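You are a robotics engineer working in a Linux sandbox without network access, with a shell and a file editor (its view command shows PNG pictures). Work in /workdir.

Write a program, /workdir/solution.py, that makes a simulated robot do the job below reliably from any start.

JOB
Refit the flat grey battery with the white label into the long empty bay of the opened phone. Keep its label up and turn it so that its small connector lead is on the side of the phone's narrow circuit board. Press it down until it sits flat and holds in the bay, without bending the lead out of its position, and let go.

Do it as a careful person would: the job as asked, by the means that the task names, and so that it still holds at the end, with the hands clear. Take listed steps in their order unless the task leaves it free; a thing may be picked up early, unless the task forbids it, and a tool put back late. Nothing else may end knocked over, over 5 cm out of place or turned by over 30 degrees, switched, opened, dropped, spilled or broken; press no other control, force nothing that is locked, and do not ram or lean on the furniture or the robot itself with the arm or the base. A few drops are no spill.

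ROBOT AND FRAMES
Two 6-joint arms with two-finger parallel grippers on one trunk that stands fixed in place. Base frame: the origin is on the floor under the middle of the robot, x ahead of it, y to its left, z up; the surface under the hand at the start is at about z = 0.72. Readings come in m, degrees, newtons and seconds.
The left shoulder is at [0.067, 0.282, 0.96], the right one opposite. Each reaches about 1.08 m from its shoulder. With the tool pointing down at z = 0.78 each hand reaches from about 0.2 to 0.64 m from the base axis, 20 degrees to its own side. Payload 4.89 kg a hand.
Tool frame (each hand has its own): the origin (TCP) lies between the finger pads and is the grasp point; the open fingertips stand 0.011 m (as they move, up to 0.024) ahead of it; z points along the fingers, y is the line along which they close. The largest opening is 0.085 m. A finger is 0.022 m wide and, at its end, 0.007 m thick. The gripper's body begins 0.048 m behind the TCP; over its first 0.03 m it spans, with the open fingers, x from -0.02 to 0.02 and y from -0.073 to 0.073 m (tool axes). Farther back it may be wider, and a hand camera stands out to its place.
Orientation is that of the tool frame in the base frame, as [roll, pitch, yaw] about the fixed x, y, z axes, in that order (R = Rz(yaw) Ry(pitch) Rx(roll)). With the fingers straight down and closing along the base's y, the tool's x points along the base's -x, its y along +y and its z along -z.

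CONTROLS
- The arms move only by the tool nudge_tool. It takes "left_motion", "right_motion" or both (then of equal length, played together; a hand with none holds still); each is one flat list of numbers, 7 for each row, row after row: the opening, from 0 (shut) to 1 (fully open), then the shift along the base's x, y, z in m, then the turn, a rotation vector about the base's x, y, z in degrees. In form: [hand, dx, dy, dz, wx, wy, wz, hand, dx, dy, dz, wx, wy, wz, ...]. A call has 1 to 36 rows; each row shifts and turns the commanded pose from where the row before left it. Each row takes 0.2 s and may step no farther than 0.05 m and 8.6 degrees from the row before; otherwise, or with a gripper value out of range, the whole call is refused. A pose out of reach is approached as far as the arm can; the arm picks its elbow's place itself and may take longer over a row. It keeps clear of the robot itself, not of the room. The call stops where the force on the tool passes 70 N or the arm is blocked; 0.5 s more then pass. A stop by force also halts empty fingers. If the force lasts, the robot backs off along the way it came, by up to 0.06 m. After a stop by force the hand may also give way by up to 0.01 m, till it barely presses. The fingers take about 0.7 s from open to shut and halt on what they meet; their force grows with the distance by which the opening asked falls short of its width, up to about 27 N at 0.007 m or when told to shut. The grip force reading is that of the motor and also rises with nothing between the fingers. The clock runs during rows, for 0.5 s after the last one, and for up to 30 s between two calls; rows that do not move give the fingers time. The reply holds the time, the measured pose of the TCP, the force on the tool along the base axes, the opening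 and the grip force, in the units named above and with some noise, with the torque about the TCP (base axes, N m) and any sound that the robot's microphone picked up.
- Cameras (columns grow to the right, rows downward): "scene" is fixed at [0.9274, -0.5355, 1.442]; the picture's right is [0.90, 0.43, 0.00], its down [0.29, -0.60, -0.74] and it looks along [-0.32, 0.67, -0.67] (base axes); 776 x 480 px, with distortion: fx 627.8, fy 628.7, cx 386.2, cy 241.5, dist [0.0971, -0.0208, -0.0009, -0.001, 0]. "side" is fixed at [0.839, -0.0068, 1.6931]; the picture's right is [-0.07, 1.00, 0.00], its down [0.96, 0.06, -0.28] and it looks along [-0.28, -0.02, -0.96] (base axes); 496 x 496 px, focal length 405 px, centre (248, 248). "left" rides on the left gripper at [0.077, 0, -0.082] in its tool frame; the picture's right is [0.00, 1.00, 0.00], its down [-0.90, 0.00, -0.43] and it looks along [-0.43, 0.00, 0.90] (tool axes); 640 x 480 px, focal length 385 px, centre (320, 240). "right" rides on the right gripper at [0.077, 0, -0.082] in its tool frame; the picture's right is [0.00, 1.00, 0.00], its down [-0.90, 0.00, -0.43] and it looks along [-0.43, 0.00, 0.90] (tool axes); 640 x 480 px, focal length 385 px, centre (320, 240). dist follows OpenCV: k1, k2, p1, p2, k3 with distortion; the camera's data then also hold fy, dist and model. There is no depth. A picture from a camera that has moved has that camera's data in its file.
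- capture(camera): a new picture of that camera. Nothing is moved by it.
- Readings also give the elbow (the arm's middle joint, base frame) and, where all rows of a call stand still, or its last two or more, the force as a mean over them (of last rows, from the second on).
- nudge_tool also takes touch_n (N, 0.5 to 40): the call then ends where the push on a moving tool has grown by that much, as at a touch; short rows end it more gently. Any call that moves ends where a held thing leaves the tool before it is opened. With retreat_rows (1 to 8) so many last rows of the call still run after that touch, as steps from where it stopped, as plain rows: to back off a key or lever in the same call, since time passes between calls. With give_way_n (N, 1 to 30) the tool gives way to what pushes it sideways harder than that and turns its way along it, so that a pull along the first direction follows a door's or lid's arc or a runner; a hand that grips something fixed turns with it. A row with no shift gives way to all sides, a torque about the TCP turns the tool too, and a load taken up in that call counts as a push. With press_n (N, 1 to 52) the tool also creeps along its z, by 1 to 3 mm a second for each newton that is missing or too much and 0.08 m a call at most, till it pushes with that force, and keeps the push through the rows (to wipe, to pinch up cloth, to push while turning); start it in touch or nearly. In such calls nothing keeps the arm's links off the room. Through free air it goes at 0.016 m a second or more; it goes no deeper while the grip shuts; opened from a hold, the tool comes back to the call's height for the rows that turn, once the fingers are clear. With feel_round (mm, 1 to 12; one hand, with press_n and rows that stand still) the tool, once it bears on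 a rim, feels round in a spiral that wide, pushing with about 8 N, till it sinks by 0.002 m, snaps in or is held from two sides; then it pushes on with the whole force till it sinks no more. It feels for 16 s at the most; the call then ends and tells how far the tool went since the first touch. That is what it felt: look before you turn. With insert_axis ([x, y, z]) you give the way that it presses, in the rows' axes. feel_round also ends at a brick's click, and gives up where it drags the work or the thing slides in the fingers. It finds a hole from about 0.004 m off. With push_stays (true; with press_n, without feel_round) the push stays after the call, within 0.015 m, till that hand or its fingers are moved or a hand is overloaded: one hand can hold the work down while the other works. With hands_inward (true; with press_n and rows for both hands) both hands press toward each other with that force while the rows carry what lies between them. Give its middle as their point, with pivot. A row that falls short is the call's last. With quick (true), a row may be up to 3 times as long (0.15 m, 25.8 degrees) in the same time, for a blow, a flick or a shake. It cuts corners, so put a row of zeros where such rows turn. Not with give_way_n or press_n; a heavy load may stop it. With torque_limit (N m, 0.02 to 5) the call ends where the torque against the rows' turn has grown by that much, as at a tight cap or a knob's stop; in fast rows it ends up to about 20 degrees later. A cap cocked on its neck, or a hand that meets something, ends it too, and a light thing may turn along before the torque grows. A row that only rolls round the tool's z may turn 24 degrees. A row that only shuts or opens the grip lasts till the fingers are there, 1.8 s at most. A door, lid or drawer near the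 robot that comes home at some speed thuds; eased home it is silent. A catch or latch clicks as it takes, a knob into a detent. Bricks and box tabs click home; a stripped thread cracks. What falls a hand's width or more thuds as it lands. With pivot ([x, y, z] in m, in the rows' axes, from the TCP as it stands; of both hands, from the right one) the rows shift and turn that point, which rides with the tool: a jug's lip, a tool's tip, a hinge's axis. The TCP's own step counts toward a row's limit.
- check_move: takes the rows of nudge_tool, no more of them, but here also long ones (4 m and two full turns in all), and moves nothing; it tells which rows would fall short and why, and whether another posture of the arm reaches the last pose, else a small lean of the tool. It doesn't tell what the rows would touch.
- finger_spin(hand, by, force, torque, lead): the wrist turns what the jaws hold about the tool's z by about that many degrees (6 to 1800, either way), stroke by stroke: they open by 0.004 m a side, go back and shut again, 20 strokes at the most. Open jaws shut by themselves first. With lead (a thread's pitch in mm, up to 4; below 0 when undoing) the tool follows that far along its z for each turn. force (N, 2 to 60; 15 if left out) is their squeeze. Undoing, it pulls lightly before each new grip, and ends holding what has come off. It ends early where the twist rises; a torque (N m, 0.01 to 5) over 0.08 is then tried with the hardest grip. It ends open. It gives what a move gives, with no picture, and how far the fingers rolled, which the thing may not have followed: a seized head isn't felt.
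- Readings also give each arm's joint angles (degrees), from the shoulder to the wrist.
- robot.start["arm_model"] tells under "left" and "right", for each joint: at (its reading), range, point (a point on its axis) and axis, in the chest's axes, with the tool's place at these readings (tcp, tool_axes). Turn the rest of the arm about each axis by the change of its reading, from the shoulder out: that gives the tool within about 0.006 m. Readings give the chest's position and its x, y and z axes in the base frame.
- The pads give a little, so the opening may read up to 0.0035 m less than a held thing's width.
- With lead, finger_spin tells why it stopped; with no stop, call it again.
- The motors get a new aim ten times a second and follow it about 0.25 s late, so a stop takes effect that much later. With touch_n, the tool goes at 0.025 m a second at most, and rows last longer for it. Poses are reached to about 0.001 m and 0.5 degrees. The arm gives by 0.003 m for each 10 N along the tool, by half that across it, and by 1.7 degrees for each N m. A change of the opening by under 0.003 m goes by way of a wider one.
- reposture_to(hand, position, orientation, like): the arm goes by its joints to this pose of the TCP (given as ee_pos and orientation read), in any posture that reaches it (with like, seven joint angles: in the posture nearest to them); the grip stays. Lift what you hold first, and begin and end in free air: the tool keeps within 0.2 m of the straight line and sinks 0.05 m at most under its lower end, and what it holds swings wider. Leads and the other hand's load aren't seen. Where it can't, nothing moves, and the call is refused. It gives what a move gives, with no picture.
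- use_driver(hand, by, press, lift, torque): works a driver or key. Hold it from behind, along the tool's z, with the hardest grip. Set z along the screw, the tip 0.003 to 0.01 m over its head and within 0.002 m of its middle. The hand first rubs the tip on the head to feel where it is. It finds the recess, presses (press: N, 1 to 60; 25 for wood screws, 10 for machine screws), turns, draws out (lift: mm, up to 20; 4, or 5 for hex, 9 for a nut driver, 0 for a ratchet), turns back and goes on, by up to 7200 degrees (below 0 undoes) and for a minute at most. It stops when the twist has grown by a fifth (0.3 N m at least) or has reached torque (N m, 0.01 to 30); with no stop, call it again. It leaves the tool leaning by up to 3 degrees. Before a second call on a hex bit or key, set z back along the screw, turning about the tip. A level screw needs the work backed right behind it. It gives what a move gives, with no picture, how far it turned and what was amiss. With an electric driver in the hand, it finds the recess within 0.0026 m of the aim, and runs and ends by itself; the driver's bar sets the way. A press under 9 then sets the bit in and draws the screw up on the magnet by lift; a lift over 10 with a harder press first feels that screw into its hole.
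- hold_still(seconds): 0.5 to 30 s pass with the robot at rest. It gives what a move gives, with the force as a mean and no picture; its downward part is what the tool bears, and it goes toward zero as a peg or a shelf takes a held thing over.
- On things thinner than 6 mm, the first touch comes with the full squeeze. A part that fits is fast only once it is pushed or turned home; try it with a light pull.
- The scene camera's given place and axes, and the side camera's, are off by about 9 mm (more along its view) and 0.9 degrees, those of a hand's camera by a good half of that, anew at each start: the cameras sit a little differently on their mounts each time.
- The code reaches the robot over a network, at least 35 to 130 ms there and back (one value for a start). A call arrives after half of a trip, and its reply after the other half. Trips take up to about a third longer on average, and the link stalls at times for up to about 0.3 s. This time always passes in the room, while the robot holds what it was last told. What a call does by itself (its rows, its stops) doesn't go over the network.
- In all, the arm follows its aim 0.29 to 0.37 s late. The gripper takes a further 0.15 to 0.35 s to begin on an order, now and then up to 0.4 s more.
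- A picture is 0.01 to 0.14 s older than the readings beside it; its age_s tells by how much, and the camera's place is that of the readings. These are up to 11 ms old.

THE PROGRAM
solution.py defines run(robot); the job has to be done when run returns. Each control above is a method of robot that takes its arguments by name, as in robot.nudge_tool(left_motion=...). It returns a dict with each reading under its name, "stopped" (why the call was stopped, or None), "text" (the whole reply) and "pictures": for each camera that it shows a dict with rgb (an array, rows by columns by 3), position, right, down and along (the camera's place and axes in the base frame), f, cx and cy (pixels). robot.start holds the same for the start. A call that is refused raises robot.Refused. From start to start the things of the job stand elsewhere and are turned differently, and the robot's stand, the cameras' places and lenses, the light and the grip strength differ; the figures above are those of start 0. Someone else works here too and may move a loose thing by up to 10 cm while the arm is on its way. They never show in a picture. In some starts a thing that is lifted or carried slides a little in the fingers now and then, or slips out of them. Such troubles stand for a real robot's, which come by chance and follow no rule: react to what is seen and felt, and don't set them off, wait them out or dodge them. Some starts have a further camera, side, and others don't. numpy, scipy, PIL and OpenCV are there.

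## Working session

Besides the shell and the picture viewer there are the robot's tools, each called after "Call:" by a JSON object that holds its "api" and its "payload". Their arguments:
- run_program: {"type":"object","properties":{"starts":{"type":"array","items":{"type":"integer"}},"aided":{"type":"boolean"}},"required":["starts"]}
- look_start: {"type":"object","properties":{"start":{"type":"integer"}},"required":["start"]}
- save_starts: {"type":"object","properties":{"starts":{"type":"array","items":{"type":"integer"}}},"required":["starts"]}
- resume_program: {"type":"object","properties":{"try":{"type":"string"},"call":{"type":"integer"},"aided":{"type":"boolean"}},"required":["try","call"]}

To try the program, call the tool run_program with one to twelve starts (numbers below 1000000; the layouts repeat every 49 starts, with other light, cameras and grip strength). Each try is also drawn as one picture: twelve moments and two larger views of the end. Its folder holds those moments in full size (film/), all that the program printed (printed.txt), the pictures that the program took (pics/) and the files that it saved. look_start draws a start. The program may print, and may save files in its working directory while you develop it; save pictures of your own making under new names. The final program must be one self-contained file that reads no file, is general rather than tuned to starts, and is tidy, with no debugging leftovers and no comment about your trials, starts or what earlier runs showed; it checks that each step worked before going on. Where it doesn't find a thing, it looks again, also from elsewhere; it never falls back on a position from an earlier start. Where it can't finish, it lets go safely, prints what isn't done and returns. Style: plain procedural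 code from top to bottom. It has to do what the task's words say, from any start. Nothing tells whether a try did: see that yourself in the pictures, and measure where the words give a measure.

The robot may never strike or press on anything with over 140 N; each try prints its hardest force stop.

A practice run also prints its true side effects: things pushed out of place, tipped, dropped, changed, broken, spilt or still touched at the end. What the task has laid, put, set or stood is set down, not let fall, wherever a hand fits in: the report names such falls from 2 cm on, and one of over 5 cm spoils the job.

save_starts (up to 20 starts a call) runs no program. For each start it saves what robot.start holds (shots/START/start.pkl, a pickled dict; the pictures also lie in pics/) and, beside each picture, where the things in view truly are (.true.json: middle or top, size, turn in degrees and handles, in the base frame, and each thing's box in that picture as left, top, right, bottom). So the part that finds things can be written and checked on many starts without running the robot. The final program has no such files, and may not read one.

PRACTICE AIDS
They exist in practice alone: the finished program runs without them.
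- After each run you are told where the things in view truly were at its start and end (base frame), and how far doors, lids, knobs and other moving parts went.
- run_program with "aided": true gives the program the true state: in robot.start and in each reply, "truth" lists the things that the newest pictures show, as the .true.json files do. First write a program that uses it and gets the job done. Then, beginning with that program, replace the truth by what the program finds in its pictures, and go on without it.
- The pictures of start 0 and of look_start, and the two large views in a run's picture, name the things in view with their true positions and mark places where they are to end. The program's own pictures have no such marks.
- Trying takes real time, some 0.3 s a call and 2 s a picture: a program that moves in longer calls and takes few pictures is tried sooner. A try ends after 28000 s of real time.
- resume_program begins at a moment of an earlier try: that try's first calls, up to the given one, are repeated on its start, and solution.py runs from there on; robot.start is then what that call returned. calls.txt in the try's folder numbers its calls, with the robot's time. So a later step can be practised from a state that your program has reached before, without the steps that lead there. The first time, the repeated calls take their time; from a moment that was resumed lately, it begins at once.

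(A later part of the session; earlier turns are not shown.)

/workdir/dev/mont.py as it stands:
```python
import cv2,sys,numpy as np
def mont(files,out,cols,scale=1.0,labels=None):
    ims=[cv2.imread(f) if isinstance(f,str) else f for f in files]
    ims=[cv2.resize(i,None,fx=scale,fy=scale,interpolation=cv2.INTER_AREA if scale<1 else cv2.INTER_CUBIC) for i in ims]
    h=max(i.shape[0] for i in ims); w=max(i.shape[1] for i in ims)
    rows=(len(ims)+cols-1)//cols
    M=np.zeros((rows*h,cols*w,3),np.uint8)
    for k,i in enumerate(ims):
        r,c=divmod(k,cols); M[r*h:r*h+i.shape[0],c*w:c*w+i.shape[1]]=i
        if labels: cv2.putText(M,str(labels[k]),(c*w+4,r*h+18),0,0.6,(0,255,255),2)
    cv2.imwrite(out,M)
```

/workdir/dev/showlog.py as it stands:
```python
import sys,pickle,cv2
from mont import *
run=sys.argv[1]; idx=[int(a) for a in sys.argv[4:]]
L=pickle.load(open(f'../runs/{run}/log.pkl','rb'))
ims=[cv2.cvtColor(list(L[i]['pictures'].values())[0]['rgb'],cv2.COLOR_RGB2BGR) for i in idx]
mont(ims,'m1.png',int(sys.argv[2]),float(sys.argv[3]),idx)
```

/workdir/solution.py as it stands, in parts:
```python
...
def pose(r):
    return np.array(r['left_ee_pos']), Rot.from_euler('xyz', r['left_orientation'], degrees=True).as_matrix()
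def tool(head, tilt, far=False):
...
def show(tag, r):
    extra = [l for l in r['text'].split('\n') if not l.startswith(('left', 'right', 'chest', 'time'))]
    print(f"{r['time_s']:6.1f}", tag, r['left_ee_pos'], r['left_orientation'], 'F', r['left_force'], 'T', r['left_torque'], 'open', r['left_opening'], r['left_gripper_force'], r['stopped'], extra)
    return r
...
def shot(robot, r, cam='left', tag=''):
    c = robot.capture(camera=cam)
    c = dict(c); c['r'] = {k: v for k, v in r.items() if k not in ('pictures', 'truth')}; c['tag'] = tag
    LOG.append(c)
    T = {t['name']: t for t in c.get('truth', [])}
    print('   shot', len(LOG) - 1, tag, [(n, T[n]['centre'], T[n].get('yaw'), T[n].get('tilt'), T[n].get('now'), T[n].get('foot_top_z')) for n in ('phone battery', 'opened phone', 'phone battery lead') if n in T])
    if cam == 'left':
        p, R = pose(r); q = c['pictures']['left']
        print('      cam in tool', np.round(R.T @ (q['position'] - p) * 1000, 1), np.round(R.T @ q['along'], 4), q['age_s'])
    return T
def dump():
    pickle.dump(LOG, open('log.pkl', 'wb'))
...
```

Call:
{"api": "resume_program", "payload": {"try": "010_start7", "call": 33, "aided": true}}

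```text
start 7: the program ran to its end; ended at 61 s after 20 calls; force stops 0; side effects: none; picture: runs/012_start7/film.png
truly, at the start (base frame, m): opened phone middle [0.894, 0.017, 0.723], turned 0.0 degrees; alcohol bottle cap middle [0.4, -0.1, 0.822], turned 90.0 degrees; navy curtain middle [0.624, -0.382, 1.033], its own corners [[0.604, -0.549, 0.153], [0.633, -0.208, 0.154], [0.637, -0.205, 1.91], [0.619, -0.55, 1.91]], 2% lying open; sealed cleaner tin middle [0.729, 0.173, 0.788], turned 83.0 degrees; alcohol bottle middle [0.4, -0.1, 0.766], turned 90.0 degrees; glass screen guard middle [0.652, 0.271, 0.72], turned 142.0 degrees; teal precision screwdriver middle [0.5, 0.106, 0.728], turned 90.0 degrees; plastic spudger middle [0.5, 0.3, 0.723], turned 90.0 degrees; parts case handle middle [0.415, 0.05, 0.806], turned to -0.0 degrees (shut 0.0, open 178.0); phone display middle [0.777, 0.167, 0.792], turned 173.0 degrees; parts case latch middle [0.442, 0.05, 0.756], turned to 0.0 degrees (shut 0.0, open 80.0); parts case lid middle [0.4, 0.05, 0.792], turned to -0.0 degrees (shut 0.0, open 100.0); driver swivel cap middle [0.5, 0.037, 0.726], turned to 0.0 degrees (shut 0.0, open 360.0); lamp lower arm middle [0.839, 0.308, 0.942], turned to -0.0 degrees (shut -15.0, open 35.0); white wiping rag middle [0.743, 0.313, 0.724], its own corners [[0.743, 0.214, 0.721], [0.679, 0.306, 0.721], [0.746, 0.407, 0.721], [0.681, 0.321, 0.723]], 58% lying open; aluminium parts case middle [0.4, 0.05, 0.745], turned 90.0 degrees
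truly, at the end (base frame, m): opened phone middle [0.894, 0.017, 0.723], turned 0.0 degrees; phone battery middle [0.893, 0.026, 0.724], turned 0.0 degrees; phone battery lead middle [0.866, -0.007, 0.725], turned to 1.0 degrees (shut 0.0, open 95.0); board screw middle [0.858, -0.017, 0.723], turned 0.0 degrees; board screw middle [0.835, -0.002, 0.725], turned 0.0 degrees; board screw middle [0.823, 0.031, 0.724], turned 0.0 degrees; antenna plate middle [0.961, 0.019, 0.725], turned 0.0 degrees; board screw middle [0.826, -0.009, 0.724], turned 0.0 degrees; camera bracket middle [0.961, -0.009, 0.725], turned 0.0 degrees; rear camera module middle [0.958, -0.009, 0.723], turned 0.0 degrees; opening pick middle [0.872, 0.133, 0.72], turned 78.0 degrees; steel probe middle [0.862, 0.145, 0.722], turned 60.0 degrees; battery cover middle [0.791, 0.099, 0.72], turned -13.0 degrees; black mini screwdriver middle [0.868, 0.166, 0.724], turned 58.0 degrees; sim card middle [0.865, -0.127, 0.747], turned 96.0 degrees; cleaning toothbrush middle [0.863, 0.184, 0.725], turned -120.0 degrees
truly, parts that move: parts case handle turns from 0 (shut) to 178 (open) degrees: -0 at the start, -0 to -0 on the way, -0 at the end; parts case latch turns from 0 (shut) to 80 (open) degrees: 0 at the start, 0 to 0 on the way, 0 at the end; parts case lid turns from 0 (shut) to 100 (open) degrees: -0 at the start, -0 to -0 on the way, -0 at the end; driver swivel cap turns from 0 (shut) to 360 (open) degrees: 0 at the start, 0 to 0 on the way, 0 at the end; lamp lower arm turns from -15 (shut) to 35 (open) degrees: -0 at the start, -0 to -0 on the way, -0 at the end; phone battery lead turns from 0 (shut) to 95 (open) degrees: -0 at the start, -0 to 1 on the way, 1 at the end
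by 0.108 m and 0.0 degrees; no clear posture reaches the last pose from here)', 'left hand would fall short': 'row 1 (row 1: joint 3 at its end (1 is at the shoulder); short by 0.108 m and 0.0 degrees; no clear posture reaches the last pose from here)'}
  47.3 rel [0.004, -0.004, -0.0025] x1 [0.8953, 0.0252, 0.7514] [179.8, 22.2, -179.9] F [-0.2, 0.4, -1.9] T [0.04, -0.02, 0.02] open 0.0468 20.8 None []
  48.5 hold [0.8953, 0.0252, 0.7514] [179.8, 22.2, -179.9] F [-0.6, 0.7, -0.1] T [0.0, 0.0, 0.01] open 0.0468 21.3 None []
   B [0.893, 0.025, 0.729] 0.0 0 [0.726, 0.731] P [0.894, 0.017, 0.723] 0.0 rel [-1.  8.] -0.0
  50.4 rel [0, 0, 0] x1 [0.8953, 0.0252, 0.7514] [179.8, 22.2, -179.9] F [0.4, -0.2, -0.5] T [-0.01, -0.01, -0.01] open 0.0541 0.0 None []
   B [0.893, 0.025, 0.726] 0.0 2 [0.723, 0.729] P [0.894, 0.017, 0.723] 0.0 rel [-1.  8.] -0.0
  51.9 rel [0, 0, 0.01] x3 [0.895, 0.0242, 0.7802] [179.8, 22.2, -179.9] F [0.2, 0.4, 0.4] T [0.02, 0.02, -0.01] open 0.0541 0.1 None []
  53.6 rel [0, 0, 0] x1 [0.895, 0.0242, 0.7805] [179.8, 22.2, -179.9] F [-0.3, 0.1, -0.3] T [0.02, 0.01, 0.01] open 0.0 24.8 None []
   B [0.893, 0.025, 0.726] 0.0 2 [0.723, 0.729] P [0.894, 0.017, 0.723] 0.0 rel [-1.  8.] -0.0
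  54.7 move [0.8941 0.025  0.7616] [0.8949, 0.0253, 0.7624] [-179.8, 21.6, -179.8] F [-0.3, -0.8, -0.2] T [-0.01, -0.02, 0.0] open 0.0 24.2 None []
  57.5 rel [0, 0, -0.001] x14 [0.8945, 0.0255, 0.7538] [-179.8, 21.6, -179.8] F [1.0, -0.9, -0.1] T [-0.04, -0.03, 0.01] open 0.0 24.4 stopped in row 11 (left hand): the force on the tool changed by as much as was asked; the commanded pose now lies on the row's line, as far along as the tool got ["stopped in row 11 (left hand): the force on the tool changed by as much as was asked; the commanded pose now lies on the row's line, as far along as the tool got"]
   B [0.893, 0.025, 0.726] 0.0 1 [0.723, 0.728] P [0.894, 0.017, 0.723] 0.0 rel [-1.  8.] -0.0
low [0.89338007 0.0255     0.72720777]
  59.0 rel [-0.0011      0.00133333 -0.        ] x3 [0.8921, 0.0292, 0.7522] [-179.8, 21.6, -179.8] F [-0.1, 0.2, -0.9] T [-0.03, -0.04, 0.0] open 0.0 23.5 None []
   B [0.893, 0.026, 0.724] 0.0 1 [0.721, 0.727] P [0.894, 0.017, 0.723] 0.0 rel [-1.  9.] 1.0
low [0.89098007 0.0292     0.72560777]
  60.5 rel [0, 0, 0.01] x3 [0.8919, 0.0293, 0.782] [-179.8, 21.6, -179.8] F [-0.3, -0.2, -0.1] T [-0.02, -0.05, 0.01] open 0.0 24.3 None []
   B [0.893, 0.026, 0.724] 0.0 1 [0.721, 0.727] P [0.894, 0.017, 0.723] 0.0 rel [-1.  9.] 1.0
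```

```bash
cd /workdir/dev; head -6 ../runs/012_start7/printed.txt | cut -c1-700; python showlog.py 012_start7 3 0.9 0 1 2 3 4 5
```

```text
  45.8 hold [0.891, 0.0286, 0.7538] [179.8, 22.2, -179.9] F [0.2, -0.2, -0.1] T [0.0, 0.0, -0.02] open 0.0468 21.3 None []
{'stopped': None, 'text': 'every row is in reach', 'every row is in reach': ''}
{'stopped': None, 'text': 'every row is in reach', 'every row is in reach': ''}
{'stopped': None, 'text': 'every row is in reach', 'every row is in reach': ''}
{'stopped': None, 'text': 'left hand would fall short: row 1 (row 1: joint 3 at its end (1 is at the shoulder); short by 0.108 m and 0.0 degrees; no clear posture reaches the last pose from here)', 'left hand would fall short': 'row 1 (row 1: joint 3 at its end (1 is at the shoulder); short by 0.108 m and 0.0 degrees; no clear posture reaches the last pose from here)'}
  47.3 rel [0.004, -0.004, -0.0025] x1 [0.8953, 0.0252, 0.7514] [179.8, 22.2, -179.9] F [-0.2, 0.4, -1.9] T [0.04, -0.02, 0.02] open 0.0468 20.8 None []
```

View /workdir/dev/m1.png

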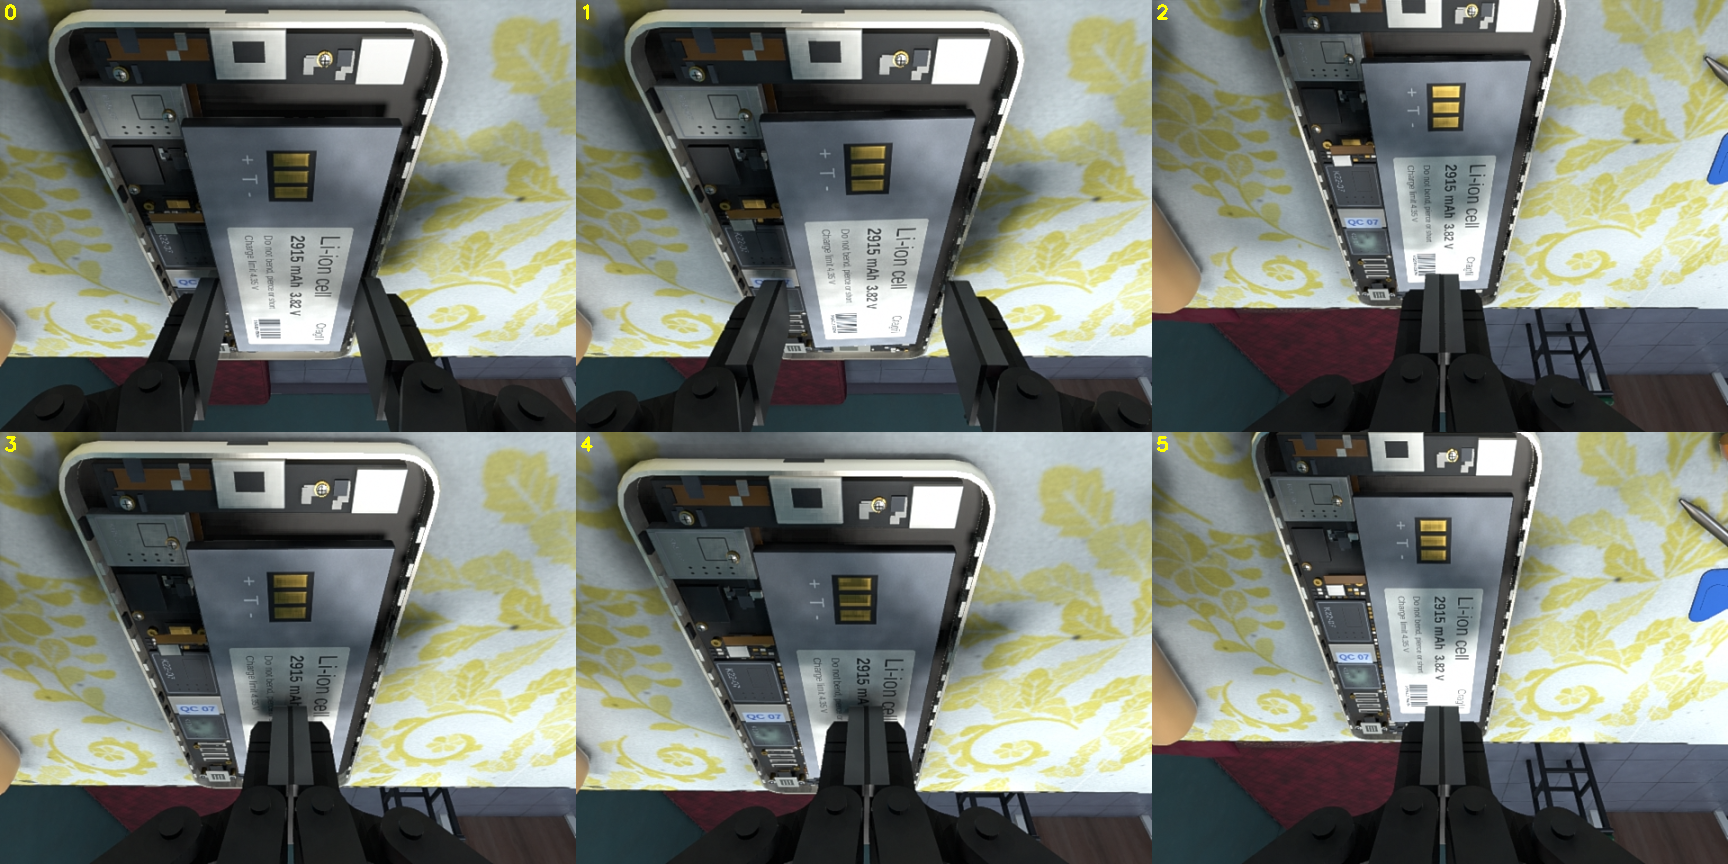

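```bash
cd /workdir; cat > dev/main.py <<'EOF'
"""Refit the battery into the opened phone, with the left arm and its hand camera.

The battery is slid onto a free patch of the bench, gripped across its width, carried low to
the phone, lined up with the bay by eye, let go and pressed home with the shut fingertips.
Poses are pairs of a position and a rotation matrix in the base frame.
"""
import cv2
import numpy as np
from scipy.optimize import least_squares
from scipy.spatial.transform import Rotation

TABLE = 0.72
UP = np.array([0.0, 0.0, 1.0])

# Sizes in m. A thing's origin is the middle of its underside. The battery lies right in the
# phone when their axes agree: the lead and the circuit board are then both on the -y side.
LENGTH, WIDTH, THICKNESS = 0.117, 0.0465, 0.0036
RIM = 0.007
SEAT = np.array([-0.0043, 0.0117, 0.001])
CORNERS = np.array([(-1, -1, 0), (1, -1, 0), (1, 1, 0), (-1, 1, 0)]) * (LENGTH / 2, WIDTH / 2, 0)

# Rectangles that show on each thing, in mm: x from, x to, y from, y to, height, and
# 1 if brighter or -1 if darker than what surrounds them.
BATTERY = [
    (-58.5, 58.5, -23.0, 23.0, 3.6, 1),    # body
    (-27.1, 50.5, -17.6, 17.6, 3.6, 1),    # label
    (-53.0, -36.8, -5.6, 5.6, 3.6, -1),    # contact frame
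    (27.0, 44.8, -11.8, -3.7, 3.6, -1),    # bar code
]
PHONE = [
    (-77.2, 77.2, -36.9, 36.9, 6.4, -1),   # inside of the rim
    (-75.2, -66.1, 21.2, 31.1, 4.9, 1),    # speaker
    (-77.6, -67.1, -7.0, 7.2, 4.8, 1),     # port
    (-74.6, -70.9, -2.8, 2.9, 5.1, -1),    # window in the port
    (-65.7, -52.6, -35.9, -14.4, 4.6, 1),  # shield
    (-31.9, -28.5, -26.6, -20.3, 3.5, 1),  # socket for the lead
    (-21.9, -0.5, -34.7, -16.3, 4.4, 1),   # chips
    (0.9, 12.5, -34.9, -16.0, 4.5, 1),
    (13.6, 31.8, -34.7, -16.3, 4.4, 1),
    (36.2, 39.0, -31.1, -18.9, 3.2, 1),    # connectors
    (40.9, 43.7, -31.1, -18.9, 3.2, 1),
    (45.7, 48.5, -31.1, -18.9, 3.2, 1),
    (61.2, 72.7, -31.6, -20.5, 5.1, 1),    # camera bracket
    (62.3, 72.6, -7.2, 11.2, 4.9, 1),      # antenna plate
]
FOUND = 0.55  # share of a thing's visible edges that must be matched

# Openings of the fingers in m.
WIDE, ASTRIDE, HOLDING, SHUT = 0.085, 0.056, 0.039, 0.0

# Places of the TCP, with the tool's tilt in degrees, from which the bench is searched.
LOOKOUTS = [((0.63, 0.02, 0.96), 0), ((0.72, 0.02, 0.92), 15), ((0.70, 0.11, 0.95), 15),
            ((0.70, -0.06, 0.95), 15), ((0.56, 0.10, 0.95), 0), ((0.78, 0.03, 0.93), 25)]
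ATTEMPTS = 7


class Setback(Exception):
    """A step did not work; the job is taken up again with a new look at the bench."""


# ---------------------------------------------------------------- geometry

def turn(degrees, axis='z'):
    return Rotation.from_euler(axis, degrees, degrees=True).as_matrix()


def wrap(degrees):
    return (degrees + 180) % 360 - 180


def yaw_of(R):
    return np.degrees(np.arctan2(R[1, 0], R[0, 0]))


def slant_of(R):
    return np.degrees(np.arccos(min(1.0, R[2, 2])))


def flat(vector):
    return vector * (1, 1, 0)


def tool_axes(heading, tilt):
    """Fingers down and leaning by tilt toward heading, with the camera behind them."""
    return turn(heading) @ turn(-tilt, 'y') @ np.diag([-1.0, 1.0, -1.0])


def fingertip(R, opening):
    """From the TCP to the lowest part of the fingertips, which swing forward as they shut."""
    ahead = np.sqrt(0.0575 ** 2 - (opening / 2 - 0.0055) ** 2) - 0.033
    return R @ (0.011 if R[2, 0] < -0.05 else 0.0, 0.0, ahead)


def seat_of(phone):
    return phone[0] + phone[1] @ SEAT


def misfit(battery, phone):
    """The level shift and the turn that bring the battery over its seat, and its worst corner's error."""
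    shift = flat(seat_of(phone) - battery[0])
    twist = wrap(yaw_of(phone[1]) - yaw_of(battery[1]))
    gaps = CORNERS @ turn(twist).T - CORNERS + shift @ phone[1]
    return shift, twist, np.abs(gaps[:, :2]).max()


# ---------------------------------------------------------------- seeing

def project(view, points):
    q = (points - view['position']) @ view['axes'].T
    return q[..., :2] / np.maximum(q[..., 2:], 1e-3) * view['f'] + view['centre']


def sample(image, pixels):
    pixels = pixels.astype(np.float32)
    return cv2.remap(image, pixels[..., 0], pixels[..., 1], cv2.INTER_LINEAR)


def edge_points(rectangles):
    """Points on the rectangles' edges, and at each the direction toward the brighter side."""
    points, normals = [], []
    for x0, x1, y0, y1, z, sign in rectangles:
        corners = np.array([(x0, y0, z), (x1, y0, z), (x1, y1, z), (x0, y1, z)])
        for a, b in zip(corners, np.roll(corners, -1, axis=0)):
            length = np.linalg.norm(b - a)
            for share in np.linspace(0.15, 0.85, int(2 + 2 * np.sqrt(length))):
                points.append((a + share * (b - a)) / 1000)
                normals.append(sign * np.cross(UP, b - a) / length)
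    return np.array(points), np.array(normals)


def slopes_from_above(view, origin, cells, step):
    """The brightness gradient on a level square grid, and which of its cells the picture shows."""
    ticks = (np.arange(2 * cells) - 0.5) * step / 2
    x, y = np.meshgrid(ticks, ticks)
    pixels = project(view, origin + np.dstack([x, y, np.zeros_like(x)]))
    shade = cv2.GaussianBlur(sample(view['shade'], pixels), (0, 0), 1.5)
    shown = cv2.erode(sample(view['clear'], pixels), np.ones((9, 9), np.uint8))
    slopes = np.dstack(np.gradient(shade)[::-1]) * shown[..., None]
    return cv2.resize(slopes, (cells, cells), interpolation=cv2.INTER_AREA), shown[::2, ::2] > 0


def rough_poses(view, edges, middle, radius, yaws, step=0.002):
    """The best few level poses for a thing, by matching the directions of its edges."""
    points, normals = edges
    pad = int(np.linalg.norm(points, axis=1).max() / step) + 2
    cells = 2 * (int(radius / step) + pad) + 1
    matches = []
    for z in middle[2] + np.array([-0.008, 0.0, 0.008]):
        origin = np.r_[middle[:2] - cells // 2 * step, z]
        slopes, _ = slopes_from_above(view, origin + points[:, 2].mean() * UP, cells, step)
        directions = slopes / np.sqrt((slopes ** 2).sum(axis=2, keepdims=True) + 0.02 ** 2)
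        for yaw in yaws:
            level = turn(yaw)[:2].T
            columns, rows = np.rint(points @ level / step).astype(int).T + pad
            template = np.zeros((2 * pad + 1, 2 * pad + 1, 2), np.float32)
            np.add.at(template, (rows, columns), normals @ level)
            _, score, _, at = cv2.minMaxLoc(cv2.matchTemplate(directions, template, cv2.TM_CCORR))
            matches.append((score, origin + np.r_[np.add(at, pad) * step, 0], yaw))
    kept = []
    for _, p, yaw in sorted(matches, key=lambda match: -match[0]):
        if len(kept) < 8 and all(np.linalg.norm(p - q) > 0.007 or abs(wrap(yaw - w)) > 10 for q, w in kept):
            kept.append((p, yaw))
    return [(p, turn(yaw)) for p, yaw in kept]


def match_edges(view, points, normals, reach):
    """Search reach mm to both sides of each edge point for the edge in the picture.

    Gives the points' pixels, the search directions, the distances to the edges in pixels
    (nan where there is none) and which points are in plain sight.
    """
    pixels = project(view, points)
    along = project(view, points + 0.001 * np.cross(normals, UP)) - pixels
    across = along[:, ::-1] * (1, -1) / np.linalg.norm(along, axis=1, keepdims=True)
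    per_mm = ((project(view, points + 0.001 * normals) - pixels) * across).sum(axis=1)
    across *= np.sign(per_mm)[:, None]
    shares = np.linspace(-1, 1, 33)
    steps = shares * reach * np.maximum(np.abs(per_mm), 1.5)[:, None]
    line = pixels[:, None] + steps[..., None] * across[:, None]
    rise = sample(view['shade'], line + across[:, None]) - sample(view['shade'], line - across[:, None])
    best = np.argmax(np.sqrt(np.maximum(rise, 0)) * (1 - 0.5 * shares ** 2), axis=1)[:, None]
    peak = np.take_along_axis(rise, best, axis=1)
    near = np.abs(steps - np.take_along_axis(steps, best, axis=1)) < 2
    weights = np.maximum(rise - 0.6 * peak, 0) * near + 1e-9
    distances = (weights * steps).sum(axis=1) / weights.sum(axis=1)
    in_sight = sample(view['clear'], pixels[:, None])[:, 0] > 0
    is_edge = ((peak > 0.05) & (np.abs(shares[best]) < 1))[:, 0]
    return pixels, across, np.where(is_edge & in_sight, distances, np.nan), in_sight


def refine(view, edges, pose, slant):
    """Fit a rough pose to the picture; gives the share of edges matched and the pose."""
    points, normals = edges

    def posed(x):
        return pose[0] + x[:3] / 1000, Rotation.from_rotvec(x[3:], degrees=True).as_matrix() @ pose[1]

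    def errors(x, points, targets, across, scale):
        p, R = posed(x)
        misses = ((project(view, p + points @ R.T) - targets) * across).sum(axis=1) / scale
        return np.r_[0.6 * np.sign(misses) * np.sqrt(np.log1p(misses ** 2)), x[2] / 8, x[3:5] / slant]

    x = np.zeros(6)
    for reach in (3.5, 2.5, 2.0, 1.5, 1.5, 1.5):
        p, R = posed(x)
        pixels, across, distances, in_sight = match_edges(view, p + points @ R.T, normals @ R.T, reach)
        use = np.isfinite(distances)
        if use.sum() < 30:
            return 0.0, pose
        targets = pixels[use] + distances[use, None] * across[use]
        x = least_squares(errors, x, args=(points[use], targets, across[use], reach / 2), max_nfev=8).x
    return (np.abs(distances[use]) < 1.2).sum() / max(in_sight.sum(), 0.4 * len(points)), posed(x)


def find(view, thing, near=None):
    """The pose of a thing, close to the pose near or anywhere on the bench; None if it is not seen."""
    edges = edge_points(thing)
    if near is None:
        ahead = view['axes'][2]
        middle = view['position'] + ahead * (TABLE - view['position'][2]) / ahead[2]
        poses = rough_poses(view, edges, middle, 0.25, np.arange(0, 360, 4))
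    else:
        poses = [near] + rough_poses(view, edges, near[0], 0.03, yaw_of(near[1]) + np.arange(-15, 16, 3))
    slant = 4.0 if thing is BATTERY else 0.7
    score, pose = max((refine(view, edges, pose, slant) for pose in poses), key=lambda fit: fit[0])
    return pose if score > FOUND else None


def without(view, battery):
    """The view with the part that the battery covers marked as hidden."""
    outline = np.vstack([CORNERS, CORNERS + THICKNESS * UP]) * (1.01, 1.03, 1)
    pixels = project(view, battery[0] + outline @ battery[1].T)
    clear = cv2.fillConvexPoly(view['clear'].copy(), cv2.convexHull(pixels.astype(np.int32)), 0)
    return dict(view, clear=clear)


def free_spot(view, step=0.002, cells=301):
    """The middle of the widest plain patch of the bench, with extra room to the sides for the leaning hand."""
    origin = np.r_[view['position'][:2] + (0.1, 0.0) - cells // 2 * step, TABLE]
    slopes, shown = slopes_from_above(view, origin, cells, step)
    plain = (np.linalg.norm(slopes, axis=2) < 0.025) & shown
    squeezed = cv2.resize(plain.astype(np.float32), None, fx=1, fy=0.7, interpolation=cv2.INTER_AREA) > 0.7
    room = cv2.distanceTransform(np.pad(squeezed, 1).astype(np.uint8), cv2.DIST_L2, 5)[1:-1, 1:-1] * step
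    if room.max() < 0.06:
        return None
    row, column = np.argwhere(room > room.max() - 0.004).mean(axis=0)
    return origin + np.array([column, row / 0.7, 0]) * step


def look(arm):
    """A picture from the settled hand, with the camera's place corrected."""
    note(arm, arm['robot'].hold_still(seconds=0.5))
    picture = arm['robot'].capture(camera='left')['pictures']['left']
    axes = np.array([picture['right'], picture['down'], picture['along']])
    grey = picture['rgb'].astype(np.float32).mean(axis=2)
    return {'position': picture['position'] + arm['lens'] @ axes, 'axes': axes, 'f': picture['f'],
            'centre': np.array([picture['cx'], picture['cy']]),
            'shade': cv2.GaussianBlur(np.log(grey + 30), (0, 0), 0.7),
            'clear': np.pad(np.ones(np.subtract(grey.shape, 8), np.uint8), 4)}


def calibrate(arm, sightings):
    """Correct the camera's place on its mount from (view, pose) pairs of one thing lying on the table.

    All sightings must agree on one place at the table's height. Gives the corrected last pose.
    """
    rows, wanted = [np.eye(3, 5) * 0.1], [np.zeros(3)]
    for view, (p, _) in sightings:
        rows.append(np.c_[view['axes'].T, -np.eye(3, 2)])
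        wanted.append(TABLE * UP - p)
    change = np.linalg.lstsq(np.vstack(rows), np.concatenate(wanted), rcond=None)[0][:3]
    if np.linalg.norm(arm['lens'] + change) > 0.03:
        raise Setback('the pictures do not agree on where things lie')
    arm['lens'] = arm['lens'] + change
    view, (p, R) = sightings[-1]
    return p + change @ view['axes'], R


def look_for_battery(arm, expected):
    view = look(arm)
    battery = find(view, BATTERY, expected)
    if battery is None:
        raise Setback('the battery is not where it should be')
    return view, battery


def look_at_bay(arm, battery, phone):
    """Both poses from one picture, so that the camera's errors cancel between them."""
    view, battery = look_for_battery(arm, battery)
    phone = find(without(view, battery), PHONE, phone)
    if phone is None:
        raise Setback('the phone is not where it should be')
    return battery, phone


# ---------------------------------------------------------------- moving

def note(arm, reply):
    arm['p'] = np.array(reply['left_ee_pos'])
    arm['R'] = Rotation.from_euler('xyz', reply['left_orientation'], degrees=True).as_matrix()
    arm['reply'] = reply


def rows_to(arm, p, R, step):
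    shift = p - arm['p']
    rotation = Rotation.from_matrix(R @ arm['R'].T).as_rotvec(degrees=True)
    count = int(np.clip(np.ceil(max(np.linalg.norm(shift) / step, np.linalg.norm(rotation) / 6)), 1, 36))
    return [float(v) for v in (arm['opening'] / WIDE, *shift / count, *rotation / count)] * count


def move(arm, p, R=None, step=0.025, **options):
    """Go straight to a pose of the TCP. With touch_n, tells whether something was touched on the way."""
    rows = rows_to(arm, np.asarray(p), arm['R'] if R is None else R, step)
    note(arm, arm['robot'].nudge_tool(left_motion=rows, **options))
    stopped = arm['reply']['stopped'] or ''
    if 'left the tool' in stopped:
        if arm['opening'] == HOLDING:
            raise Setback('the battery slipped out of the fingers')
    elif stopped and 'touch_n' not in options:
        raise Setback('the arm was stopped: ' + stopped)
    return bool(stopped)


def set_fingers(arm, opening):
    arm['opening'] = opening
    move(arm, arm['p'])


def rise(arm, height):
    move(arm, arm['p'] + height * UP, step=0.01)


def tips_to(arm, point, R):
    move(arm, point - fingertip(R, arm['opening']), R)


def tips(arm):
    return arm['p'] + fingertip(arm['R'], arm['opening'])


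def touch_down(arm, depth):
    """Sink until the fingertips meet something; gives its height."""
    if not move(arm, arm['p'] - depth * UP, step=0.001, touch_n=2.5):
        raise Setback('the fingertips met nothing')
    return tips(arm)[2]


def tilt_to_reach(arm, point, heading, least):
    """The smallest tilt with which the fingertips reach a little past a point."""
    for tilt in (least, 12, 14, 16, 18, 20, 22, 24):
        R = tool_axes(heading, tilt)
        rows = rows_to(arm, point + (0.02, 0, 0.02) - fingertip(R, WIDTH), R, 0.05)
        if 'fall short' not in arm['robot'].check_move(left_motion=rows)['text']:
            return tilt
    return 26


def heading_at(phone):
    """Along the phone, away from the robot."""
    return (yaw_of(phone[1]) + 90) % 180 - 90


def hold_offset(arm, battery):
    return arm['R'].T @ (battery[0] - arm['p']), arm['R'].T @ battery[1]


def held_pose(arm, offset):
    return arm['p'] + arm['R'] @ offset[0], arm['R'] @ offset[1]


def carry(arm, offset, point, yaw, height):
    """Bring the held battery over a point and turn it to yaw, with the TCP at the given height."""
    R = turn(wrap(yaw - yaw_of(held_pose(arm, offset)[1]))) @ arm['R']
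    move(arm, flat(point - R @ offset[0]) + height * UP, R, step=0.02)


# ---------------------------------------------------------------- the steps of the job

def survey(arm):
    """Find the battery, the phone and a free spot, from as many lookouts as it takes."""
    battery = phone = spot = None
    for number, (place, tilt) in enumerate(LOOKOUTS):
        move(arm, place, tool_axes(0, tilt), step=0.035)
        if arm['opening'] != WIDE:
            set_fingers(arm, WIDE)
        view = look(arm)
        battery = find(view, BATTERY) or battery
        if spot is None:
            spot = free_spot(view)
        if number > 0:
            phone = find(without(view, battery) if battery else view, PHONE) or phone
        if battery and phone and spot is not None:
            return battery, phone, spot
    missing = 'the battery' if battery is None else 'the phone' if phone is None else 'a free spot'
    raise Setback(missing + ' was not found')


def slide_to(arm, battery, spot):
    """Slide the battery under the shut fingertips to where the hand has room round it."""
    R = tool_axes(0, tilt_to_reach(arm, battery[0], 0, least=0))
    arm['opening'] = SHUT
    tips_to(arm, battery[0] + 0.06 * UP, R)
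    view, battery = look_for_battery(arm, battery)
    for _ in range(3):
        way = flat(spot - battery[0])
        if np.linalg.norm(way) < 0.015:
            return view, battery
        tips_to(arm, flat(battery[0]) + (TABLE + 0.022) * UP, R)
        touch_down(arm, 0.026)
        move(arm, arm['p'] + way, step=0.01, press_n=4)
        rise(arm, 0.06)
        view, battery = look_for_battery(arm, (flat(spot) + TABLE * UP, battery[1]))
    raise Setback('the battery did not slide')


def pick_up(arm, sighting, heading, tilt):
    """Grip the battery across its middle and lift it a little; gives its pose in the tool's frame."""
    battery = sighting[1]
    R = tool_axes(heading, tilt)
    arm['opening'] = ASTRIDE
    tips_to(arm, flat(battery[0]) + (TABLE + 0.05) * UP, R)
    battery = calibrate(arm, [sighting, look_for_battery(arm, battery)])
    for height in (0.02, 0.01):
        heading += (yaw_of(battery[1]) - heading + 90) % 180 - 90
        grip_point = flat(battery[0]) - turn(heading) @ (0.004, 0, 0)
        tips_to(arm, grip_point + (TABLE + height) * UP, tool_axes(heading, tilt))
        if height > 0.01:
            _, battery = look_for_battery(arm, battery)
    touch_down(arm, 0.016)
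    rise(arm, 0.0016)  # the fingertips swing down by this much as they shut
    set_fingers(arm, HOLDING)
    arm['pick'] = arm['p'], arm['R']
    if abs(arm['reply']['left_opening'] - 0.0475) > 0.0013:
        raise Setback('the fingers did not get a good hold')
    offset = hold_offset(arm, battery)
    rise(arm, 0.015)
    _, battery = look_for_battery(arm, held_pose(arm, offset))
    if battery[0][2] < TABLE + 0.01 or slant_of(battery[1]) > 4:
        raise Setback('the battery did not come up level')
    return hold_offset(arm, battery)


def lay_in(arm, offset, phone):
    """Carry the battery low to the bay, line it up just over the rim and let go."""
    on_table = arm['pick'][0][2]
    travel, release = on_table + 0.015, on_table + RIM + 0.0008
    start, yaw = held_pose(arm, offset)[0], yaw_of(phone[1])
    straight = yaw - heading_at(phone)
    carry(arm, offset, start, straight, travel)
    carry(arm, offset, np.r_[seat_of(phone)[0] - 0.01, start[1:]], straight, travel)
    carry(arm, offset, seat_of(phone), yaw, travel)
    for tries in range(10):
        battery, phone = look_at_bay(arm, held_pose(arm, offset), phone)
        offset = hold_offset(arm, battery)
        _, _, error = misfit(battery, phone)
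        if slant_of(phone[1].T @ battery[1]) > 5:
            raise Setback('the battery has tipped in the fingers')
        if arm['p'][2] < release + 0.0015 and error < 0.0007 + 0.0001 * tries:
            set_fingers(arm, ASTRIDE - 0.002)
            rise(arm, 0.015)
            return (seat_of(phone), phone[1]), phone
        if error > 0.004:
            rise(arm, travel - arm['p'][2])
        carry(arm, offset, seat_of(phone), yaw_of(phone[1]), travel if error > 0.004 else release + 0.004)
        if error <= 0.004:
            battery = held_pose(arm, offset)
            target = flat(arm['p'] + misfit(battery, phone)[0]) + release * UP
            if move(arm, target, step=0.002, touch_n=2.5):
                rise(arm, 0.0016)
    raise Setback('the battery could not be lined up with the bay')


def press_home(arm, battery, phone):
    """Press on the battery's middle until it snaps in, and check that it stays down."""
    R = tool_axes(heading_at(phone), tilt_to_reach(arm, seat_of(phone), heading_at(phone), least=12))
    over = (TABLE + 0.02) * UP
    tips_to(arm, flat(battery[0]) + over + 0.005 * UP, R)
    battery, phone = look_at_bay(arm, battery, phone)
    set_fingers(arm, SHUT)
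    if misfit(battery, phone)[2] > 0.0025:
        raise Setback('the battery does not lie in the bay')
    tips_to(arm, flat(battery[0]) + over - 0.006 * UP, R)
    before = touch_down(arm, 0.016)
    snapped = False
    for force in (20, 30):
        move(arm, arm['p'] - 0.025 * UP, step=0.001, touch_n=force)
        snapped = 'snap' in arm['reply']['text']
        if snapped:
            break
    rise(arm, 0.005)
    after = touch_down(arm, 0.012)
    rise(arm, 0.02)
    set_fingers(arm, ASTRIDE)
    battery, phone = look_at_bay(arm, battery, phone)
    if not (snapped or before - after > 0.0008):
        raise Setback('the battery did not snap in')
    if misfit(battery, phone)[2] > 0.002 or slant_of(phone[1].T @ battery[1]) > 1.5:
        raise Setback('the battery does not sit flat in the bay')


def let_go(arm):
    """Set down what is held where it was picked up, and lift the hand clear."""
    if arm['opening'] == HOLDING:
        if arm['reply']['left_opening'] > HOLDING + 0.004:
            p, R = arm['pick']
            rise(arm, max(0.0, p[2] + 0.018 - arm['p'][2]))
            move(arm, (arm['p'][0], p[1], arm['p'][2]))
            move(arm, (p[0], p[1], arm['p'][2]))
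            move(arm, p + 0.002 * UP, step=0.001, touch_n=2.5)
        set_fingers(arm, ASTRIDE)
    rise(arm, max(0.0, min(0.06, 0.96 - arm['p'][2])))


def run(robot):
    arm = {'robot': robot, 'opening': WIDE, 'lens': np.zeros(3)}
    note(arm, robot.start)
    for _ in range(ATTEMPTS):
        try:
            let_go(arm)
            battery, phone, spot = survey(arm)
            if misfit(battery, phone)[2] > 0.01:
                tilt = tilt_to_reach(arm, seat_of(phone), heading_at(phone), least=12)
                sighting = slide_to(arm, battery, spot)
                heading = wrap(yaw_of(sighting[1][1]) - yaw_of(phone[1]) + heading_at(phone))
                offset = pick_up(arm, sighting, heading, tilt)
                battery, phone = lay_in(arm, offset, phone)
            press_home(arm, battery, phone)
            let_go(arm)
            move(arm, LOOKOUTS[1][0], tool_axes(0, 10))
            print('Done: the battery sits in the bay.')
            return
        except (Setback, robot.Refused) as trouble:
            print('Setback:', trouble)
    let_go(arm)
    print('Not done: the battery is not seated in the bay.')
EOF
cat > dev/debug_tail.py <<'EOF'


# ================= debug wrapper (development only)
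import pickle as _pk, time as _tm
np.set_printoptions(suppress=True, precision=1, linewidth=200)
_LOG = []; _TR = {}; _ARM = {}
_find, _refine, _note, _cal, _tilt, _look, _misfit, _spot = find, refine, note, calibrate, tilt_to_reach, look, misfit, free_spot
_S = []
def refine(*a):
    r = _refine(*a); _S.append(r); return r
def find(view, thing, near=None):
    _S.clear(); t0 = _tm.process_time()
    r = _find(view, thing, near)
    best = max(_S, key=lambda f: f[0]); p, R = best[1]
    other = max([f[0] for f in _S if np.linalg.norm(f[1][0] - p) > 0.01 or abs(wrap(yaw_of(f[1][1]) - yaw_of(R))) > 5] + [0])
    name = 'phone battery' if thing is BATTERY else 'opened phone'
    t = _TR.get(name); e = ''
    if t: e = 'err %s %.1f' % ((p - np.r_[t['centre'][:2], t['foot_top_z'][0]]) * 1000, wrap(yaw_of(R) - t['yaw']))
    print('   #%d %s %.2f/%.2f %s yaw %.1f sl %.1f %s (%.1fs)' % (len(_LOG) - 1, 'B' if thing is BATTERY else 'P', best[0], other, p * 1000, yaw_of(R), slant_of(R), e, _tm.process_time() - t0))
    _LOG[-1]['finds'].append((name, near, best))
    return r
def calibrate(arm, s):
    r = _cal(arm, s); print('   lens', arm['lens'] * 1000); return r
def tilt_to_reach(*a, **k):
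    r = _tilt(*a, **k); print('   tilt', r); return r
def free_spot(*a):
    r = _spot(*a); print('   spot', None if r is None else r * 1000); return r
def misfit(b, p):
    r = _misfit(b, p); print('   misfit', (r[0] @ p[1])[:2] * 1000, '%.2f deg, worst %.2f, dz %.1f, slant %.1f' % (r[1], r[2] * 1000, (p[1].T @ (b[0] - p[0]))[2] * 1000, slant_of(p[1].T @ b[1]))); return r
class _Proxy:
    def __init__(s, r): s.r = r; s.start = r.start; s.Refused = r.Refused
    def check_move(s, **k): return s.r.check_move(**k)
    def hold_still(s, **k): s.last = s.r.hold_still(**k); return s.last
    def nudge_tool(s, **k):
        r = s.r.nudge_tool(**k); m = np.array(k['left_motion']).reshape(-1, 7)
        ex = [l for l in r['text'].split('\n') if not l.startswith(('left', 'right', 'chest', 'time', 'stopped'))]
        print('%5.1f d' % r['time_s'], m[:, 1:4].sum(0) * 1000, {a: b for a, b in k.items() if a != 'left_motion'} or '', '->', np.array(r['left_ee_pos']) * 1000, r['left_orientation'][1:], 'F', r['left_force'], 'o', r['left_opening'], (r['stopped'] or '')[:62].replace('the force on the tool changed', 'TOUCH'), ex or '')
        return r
    def capture(s, **k):
        c = s.r.capture(**k); _TR.clear(); _TR.update({t['name']: t for t in c.get('truth', [])})
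        _LOG.append(dict(c, r={a: b for a, b in s.last.items() if a != 'truth'}, finds=[], lens=_ARM['arm']['lens'].copy()))
        return c
def note(arm, r): _ARM['arm'] = arm; _note(arm, r)
_run = run
def run(robot):
    import sys, io
    out = sys.stdout; buf = io.StringIO(); sys.stdout = buf
    try: _run(_Proxy(robot))
    finally:
        sys.stdout = out; open('trace.txt', 'w').write(buf.getvalue()); _pk.dump(_LOG, open('log.pkl', 'wb'))
        print('\n'.join(l for l in buf.getvalue().split('\n') if l.startswith(('Setback', 'Done', 'Not'))))
EOF
cat dev/main.py dev/debug_tail.py > solution.py; python -c "import solution"
```

```text
(no output)
```

Call:
{"api": "run_program", "payload": {"starts": [7], "aided": true}}

```text
start 7: the program ran to its end; ended at 89 s after 58 calls; force stops 0; side effects: phone case was pushed out of place; picture: runs/013_start7/film.png
truly, at the start (base frame, m): opened phone middle [0.894, 0.017, 0.723], turned 0.0 degrees; alcohol bottle cap middle [0.4, -0.1, 0.822], turned 90.0 degrees; navy curtain middle [0.624, -0.382, 1.033], its own corners [[0.604, -0.549, 0.153], [0.633, -0.208, 0.154], [0.637, -0.205, 1.91], [0.619, -0.55, 1.91]], 2% lying open; sealed cleaner tin middle [0.729, 0.173, 0.788], turned 83.0 degrees; alcohol bottle middle [0.4, -0.1, 0.766], turned 90.0 degrees; glass screen guard middle [0.652, 0.271, 0.72], turned 142.0 degrees; teal precision screwdriver middle [0.5, 0.106, 0.728], turned 90.0 degrees; plastic spudger middle [0.5, 0.3, 0.723], turned 90.0 degrees; parts case handle middle [0.415, 0.05, 0.806], turned to -0.0 degrees (shut 0.0, open 178.0); phone display middle [0.777, 0.167, 0.792], turned 173.0 degrees; parts case latch middle [0.442, 0.05, 0.756],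 turned to 0.0 degrees (shut 0.0, open 80.0); parts case lid middle [0.4, 0.05, 0.792], turned to -0.0 degrees (shut 0.0, open 100.0); driver swivel cap middle [0.5, 0.037, 0.726], turned to 0.0 degrees (shut 0.0, open 360.0); lamp lower arm middle [0.839, 0.308, 0.942], turned to -0.0 degrees (shut -15.0, open 35.0); white wiping rag middle [0.743, 0.313, 0.724], its own corners [[0.743, 0.214, 0.721], [0.679, 0.306, 0.721], [0.746, 0.407, 0.721], [0.681, 0.321, 0.723]], 58% lying open; aluminium parts case middle [0.4, 0.05, 0.745], turned 90.0 degrees
truly, at the end (base frame, m): opened phone middle [0.894, 0.017, 0.723], turned 0.0 degrees; toothpick pot cap middle [0.759, -0.126, 0.784], turned 90.0 degrees; phone display middle [0.777, 0.167, 0.792], turned 173.0 degrees; alcohol bottle cap middle [0.4, -0.1, 0.822], turned 90.0 degrees; sealed cleaner tin middle [0.729, 0.173, 0.788], turned 83.0 degrees; navy curtain middle [0.624, -0.382, 1.033], its own corners [[0.604, -0.549, 0.153], [0.633, -0.208, 0.154], [0.637, -0.205, 1.91], [0.619, -0.55, 1.91]], 2% lying open; toothpick middle [0.755, -0.115, 0.753], turned 90.0 degrees; board screw middle [0.823, 0.031, 0.724], turned 0.0 degrees; toothpick middle [0.754, -0.122, 0.753], turned 90.0 degrees; toothpick middle [0.759, -0.123, 0.753], turned 90.0 degrees; board screw middle [0.826, -0.009, 0.724], turned 0.0 degrees; toothpick middle [0.75, -0.129, 0.753], turned 90.0 degrees; battery cover middle [0.791, 0.099, 0.72], turned -13.0 degrees; board screw middle [0.835, -0.002, 0.725], turned 0.0 degrees; toothpick middle [0.756, -0.13, 0.753], turned 90.0 degrees; toothpick pot middle [0.759, -0.126, 0.752], turned 90.0 degrees
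truly, parts that move: parts case handle turns from 0 (shut) to 178 (open) degrees: -0 at the start, -0 to -0 on the way, -0 at the end; parts case latch turns from 0 (shut) to 80 (open) degrees: 0 at the start, 0 to 0 on the way, 0 at the end; parts case lid turns from 0 (shut) to 100 (open) degrees: -0 at the start, -0 to -0 on the way, -0 at the end; driver swivel cap turns from 0 (shut) to 360 (open) degrees: 0 at the start, 0 to 0 on the way, 0 at the end; lamp lower arm turns from -15 (shut) to 35 (open) degrees: -0 at the start, -0 to -0 on the way, -0 at the end; phone battery lead turns from 0 (shut) to 95 (open) degrees: -0 at the start, -0 to -0 on the way, -0 at the end
Done: the battery sits in the bay.
```

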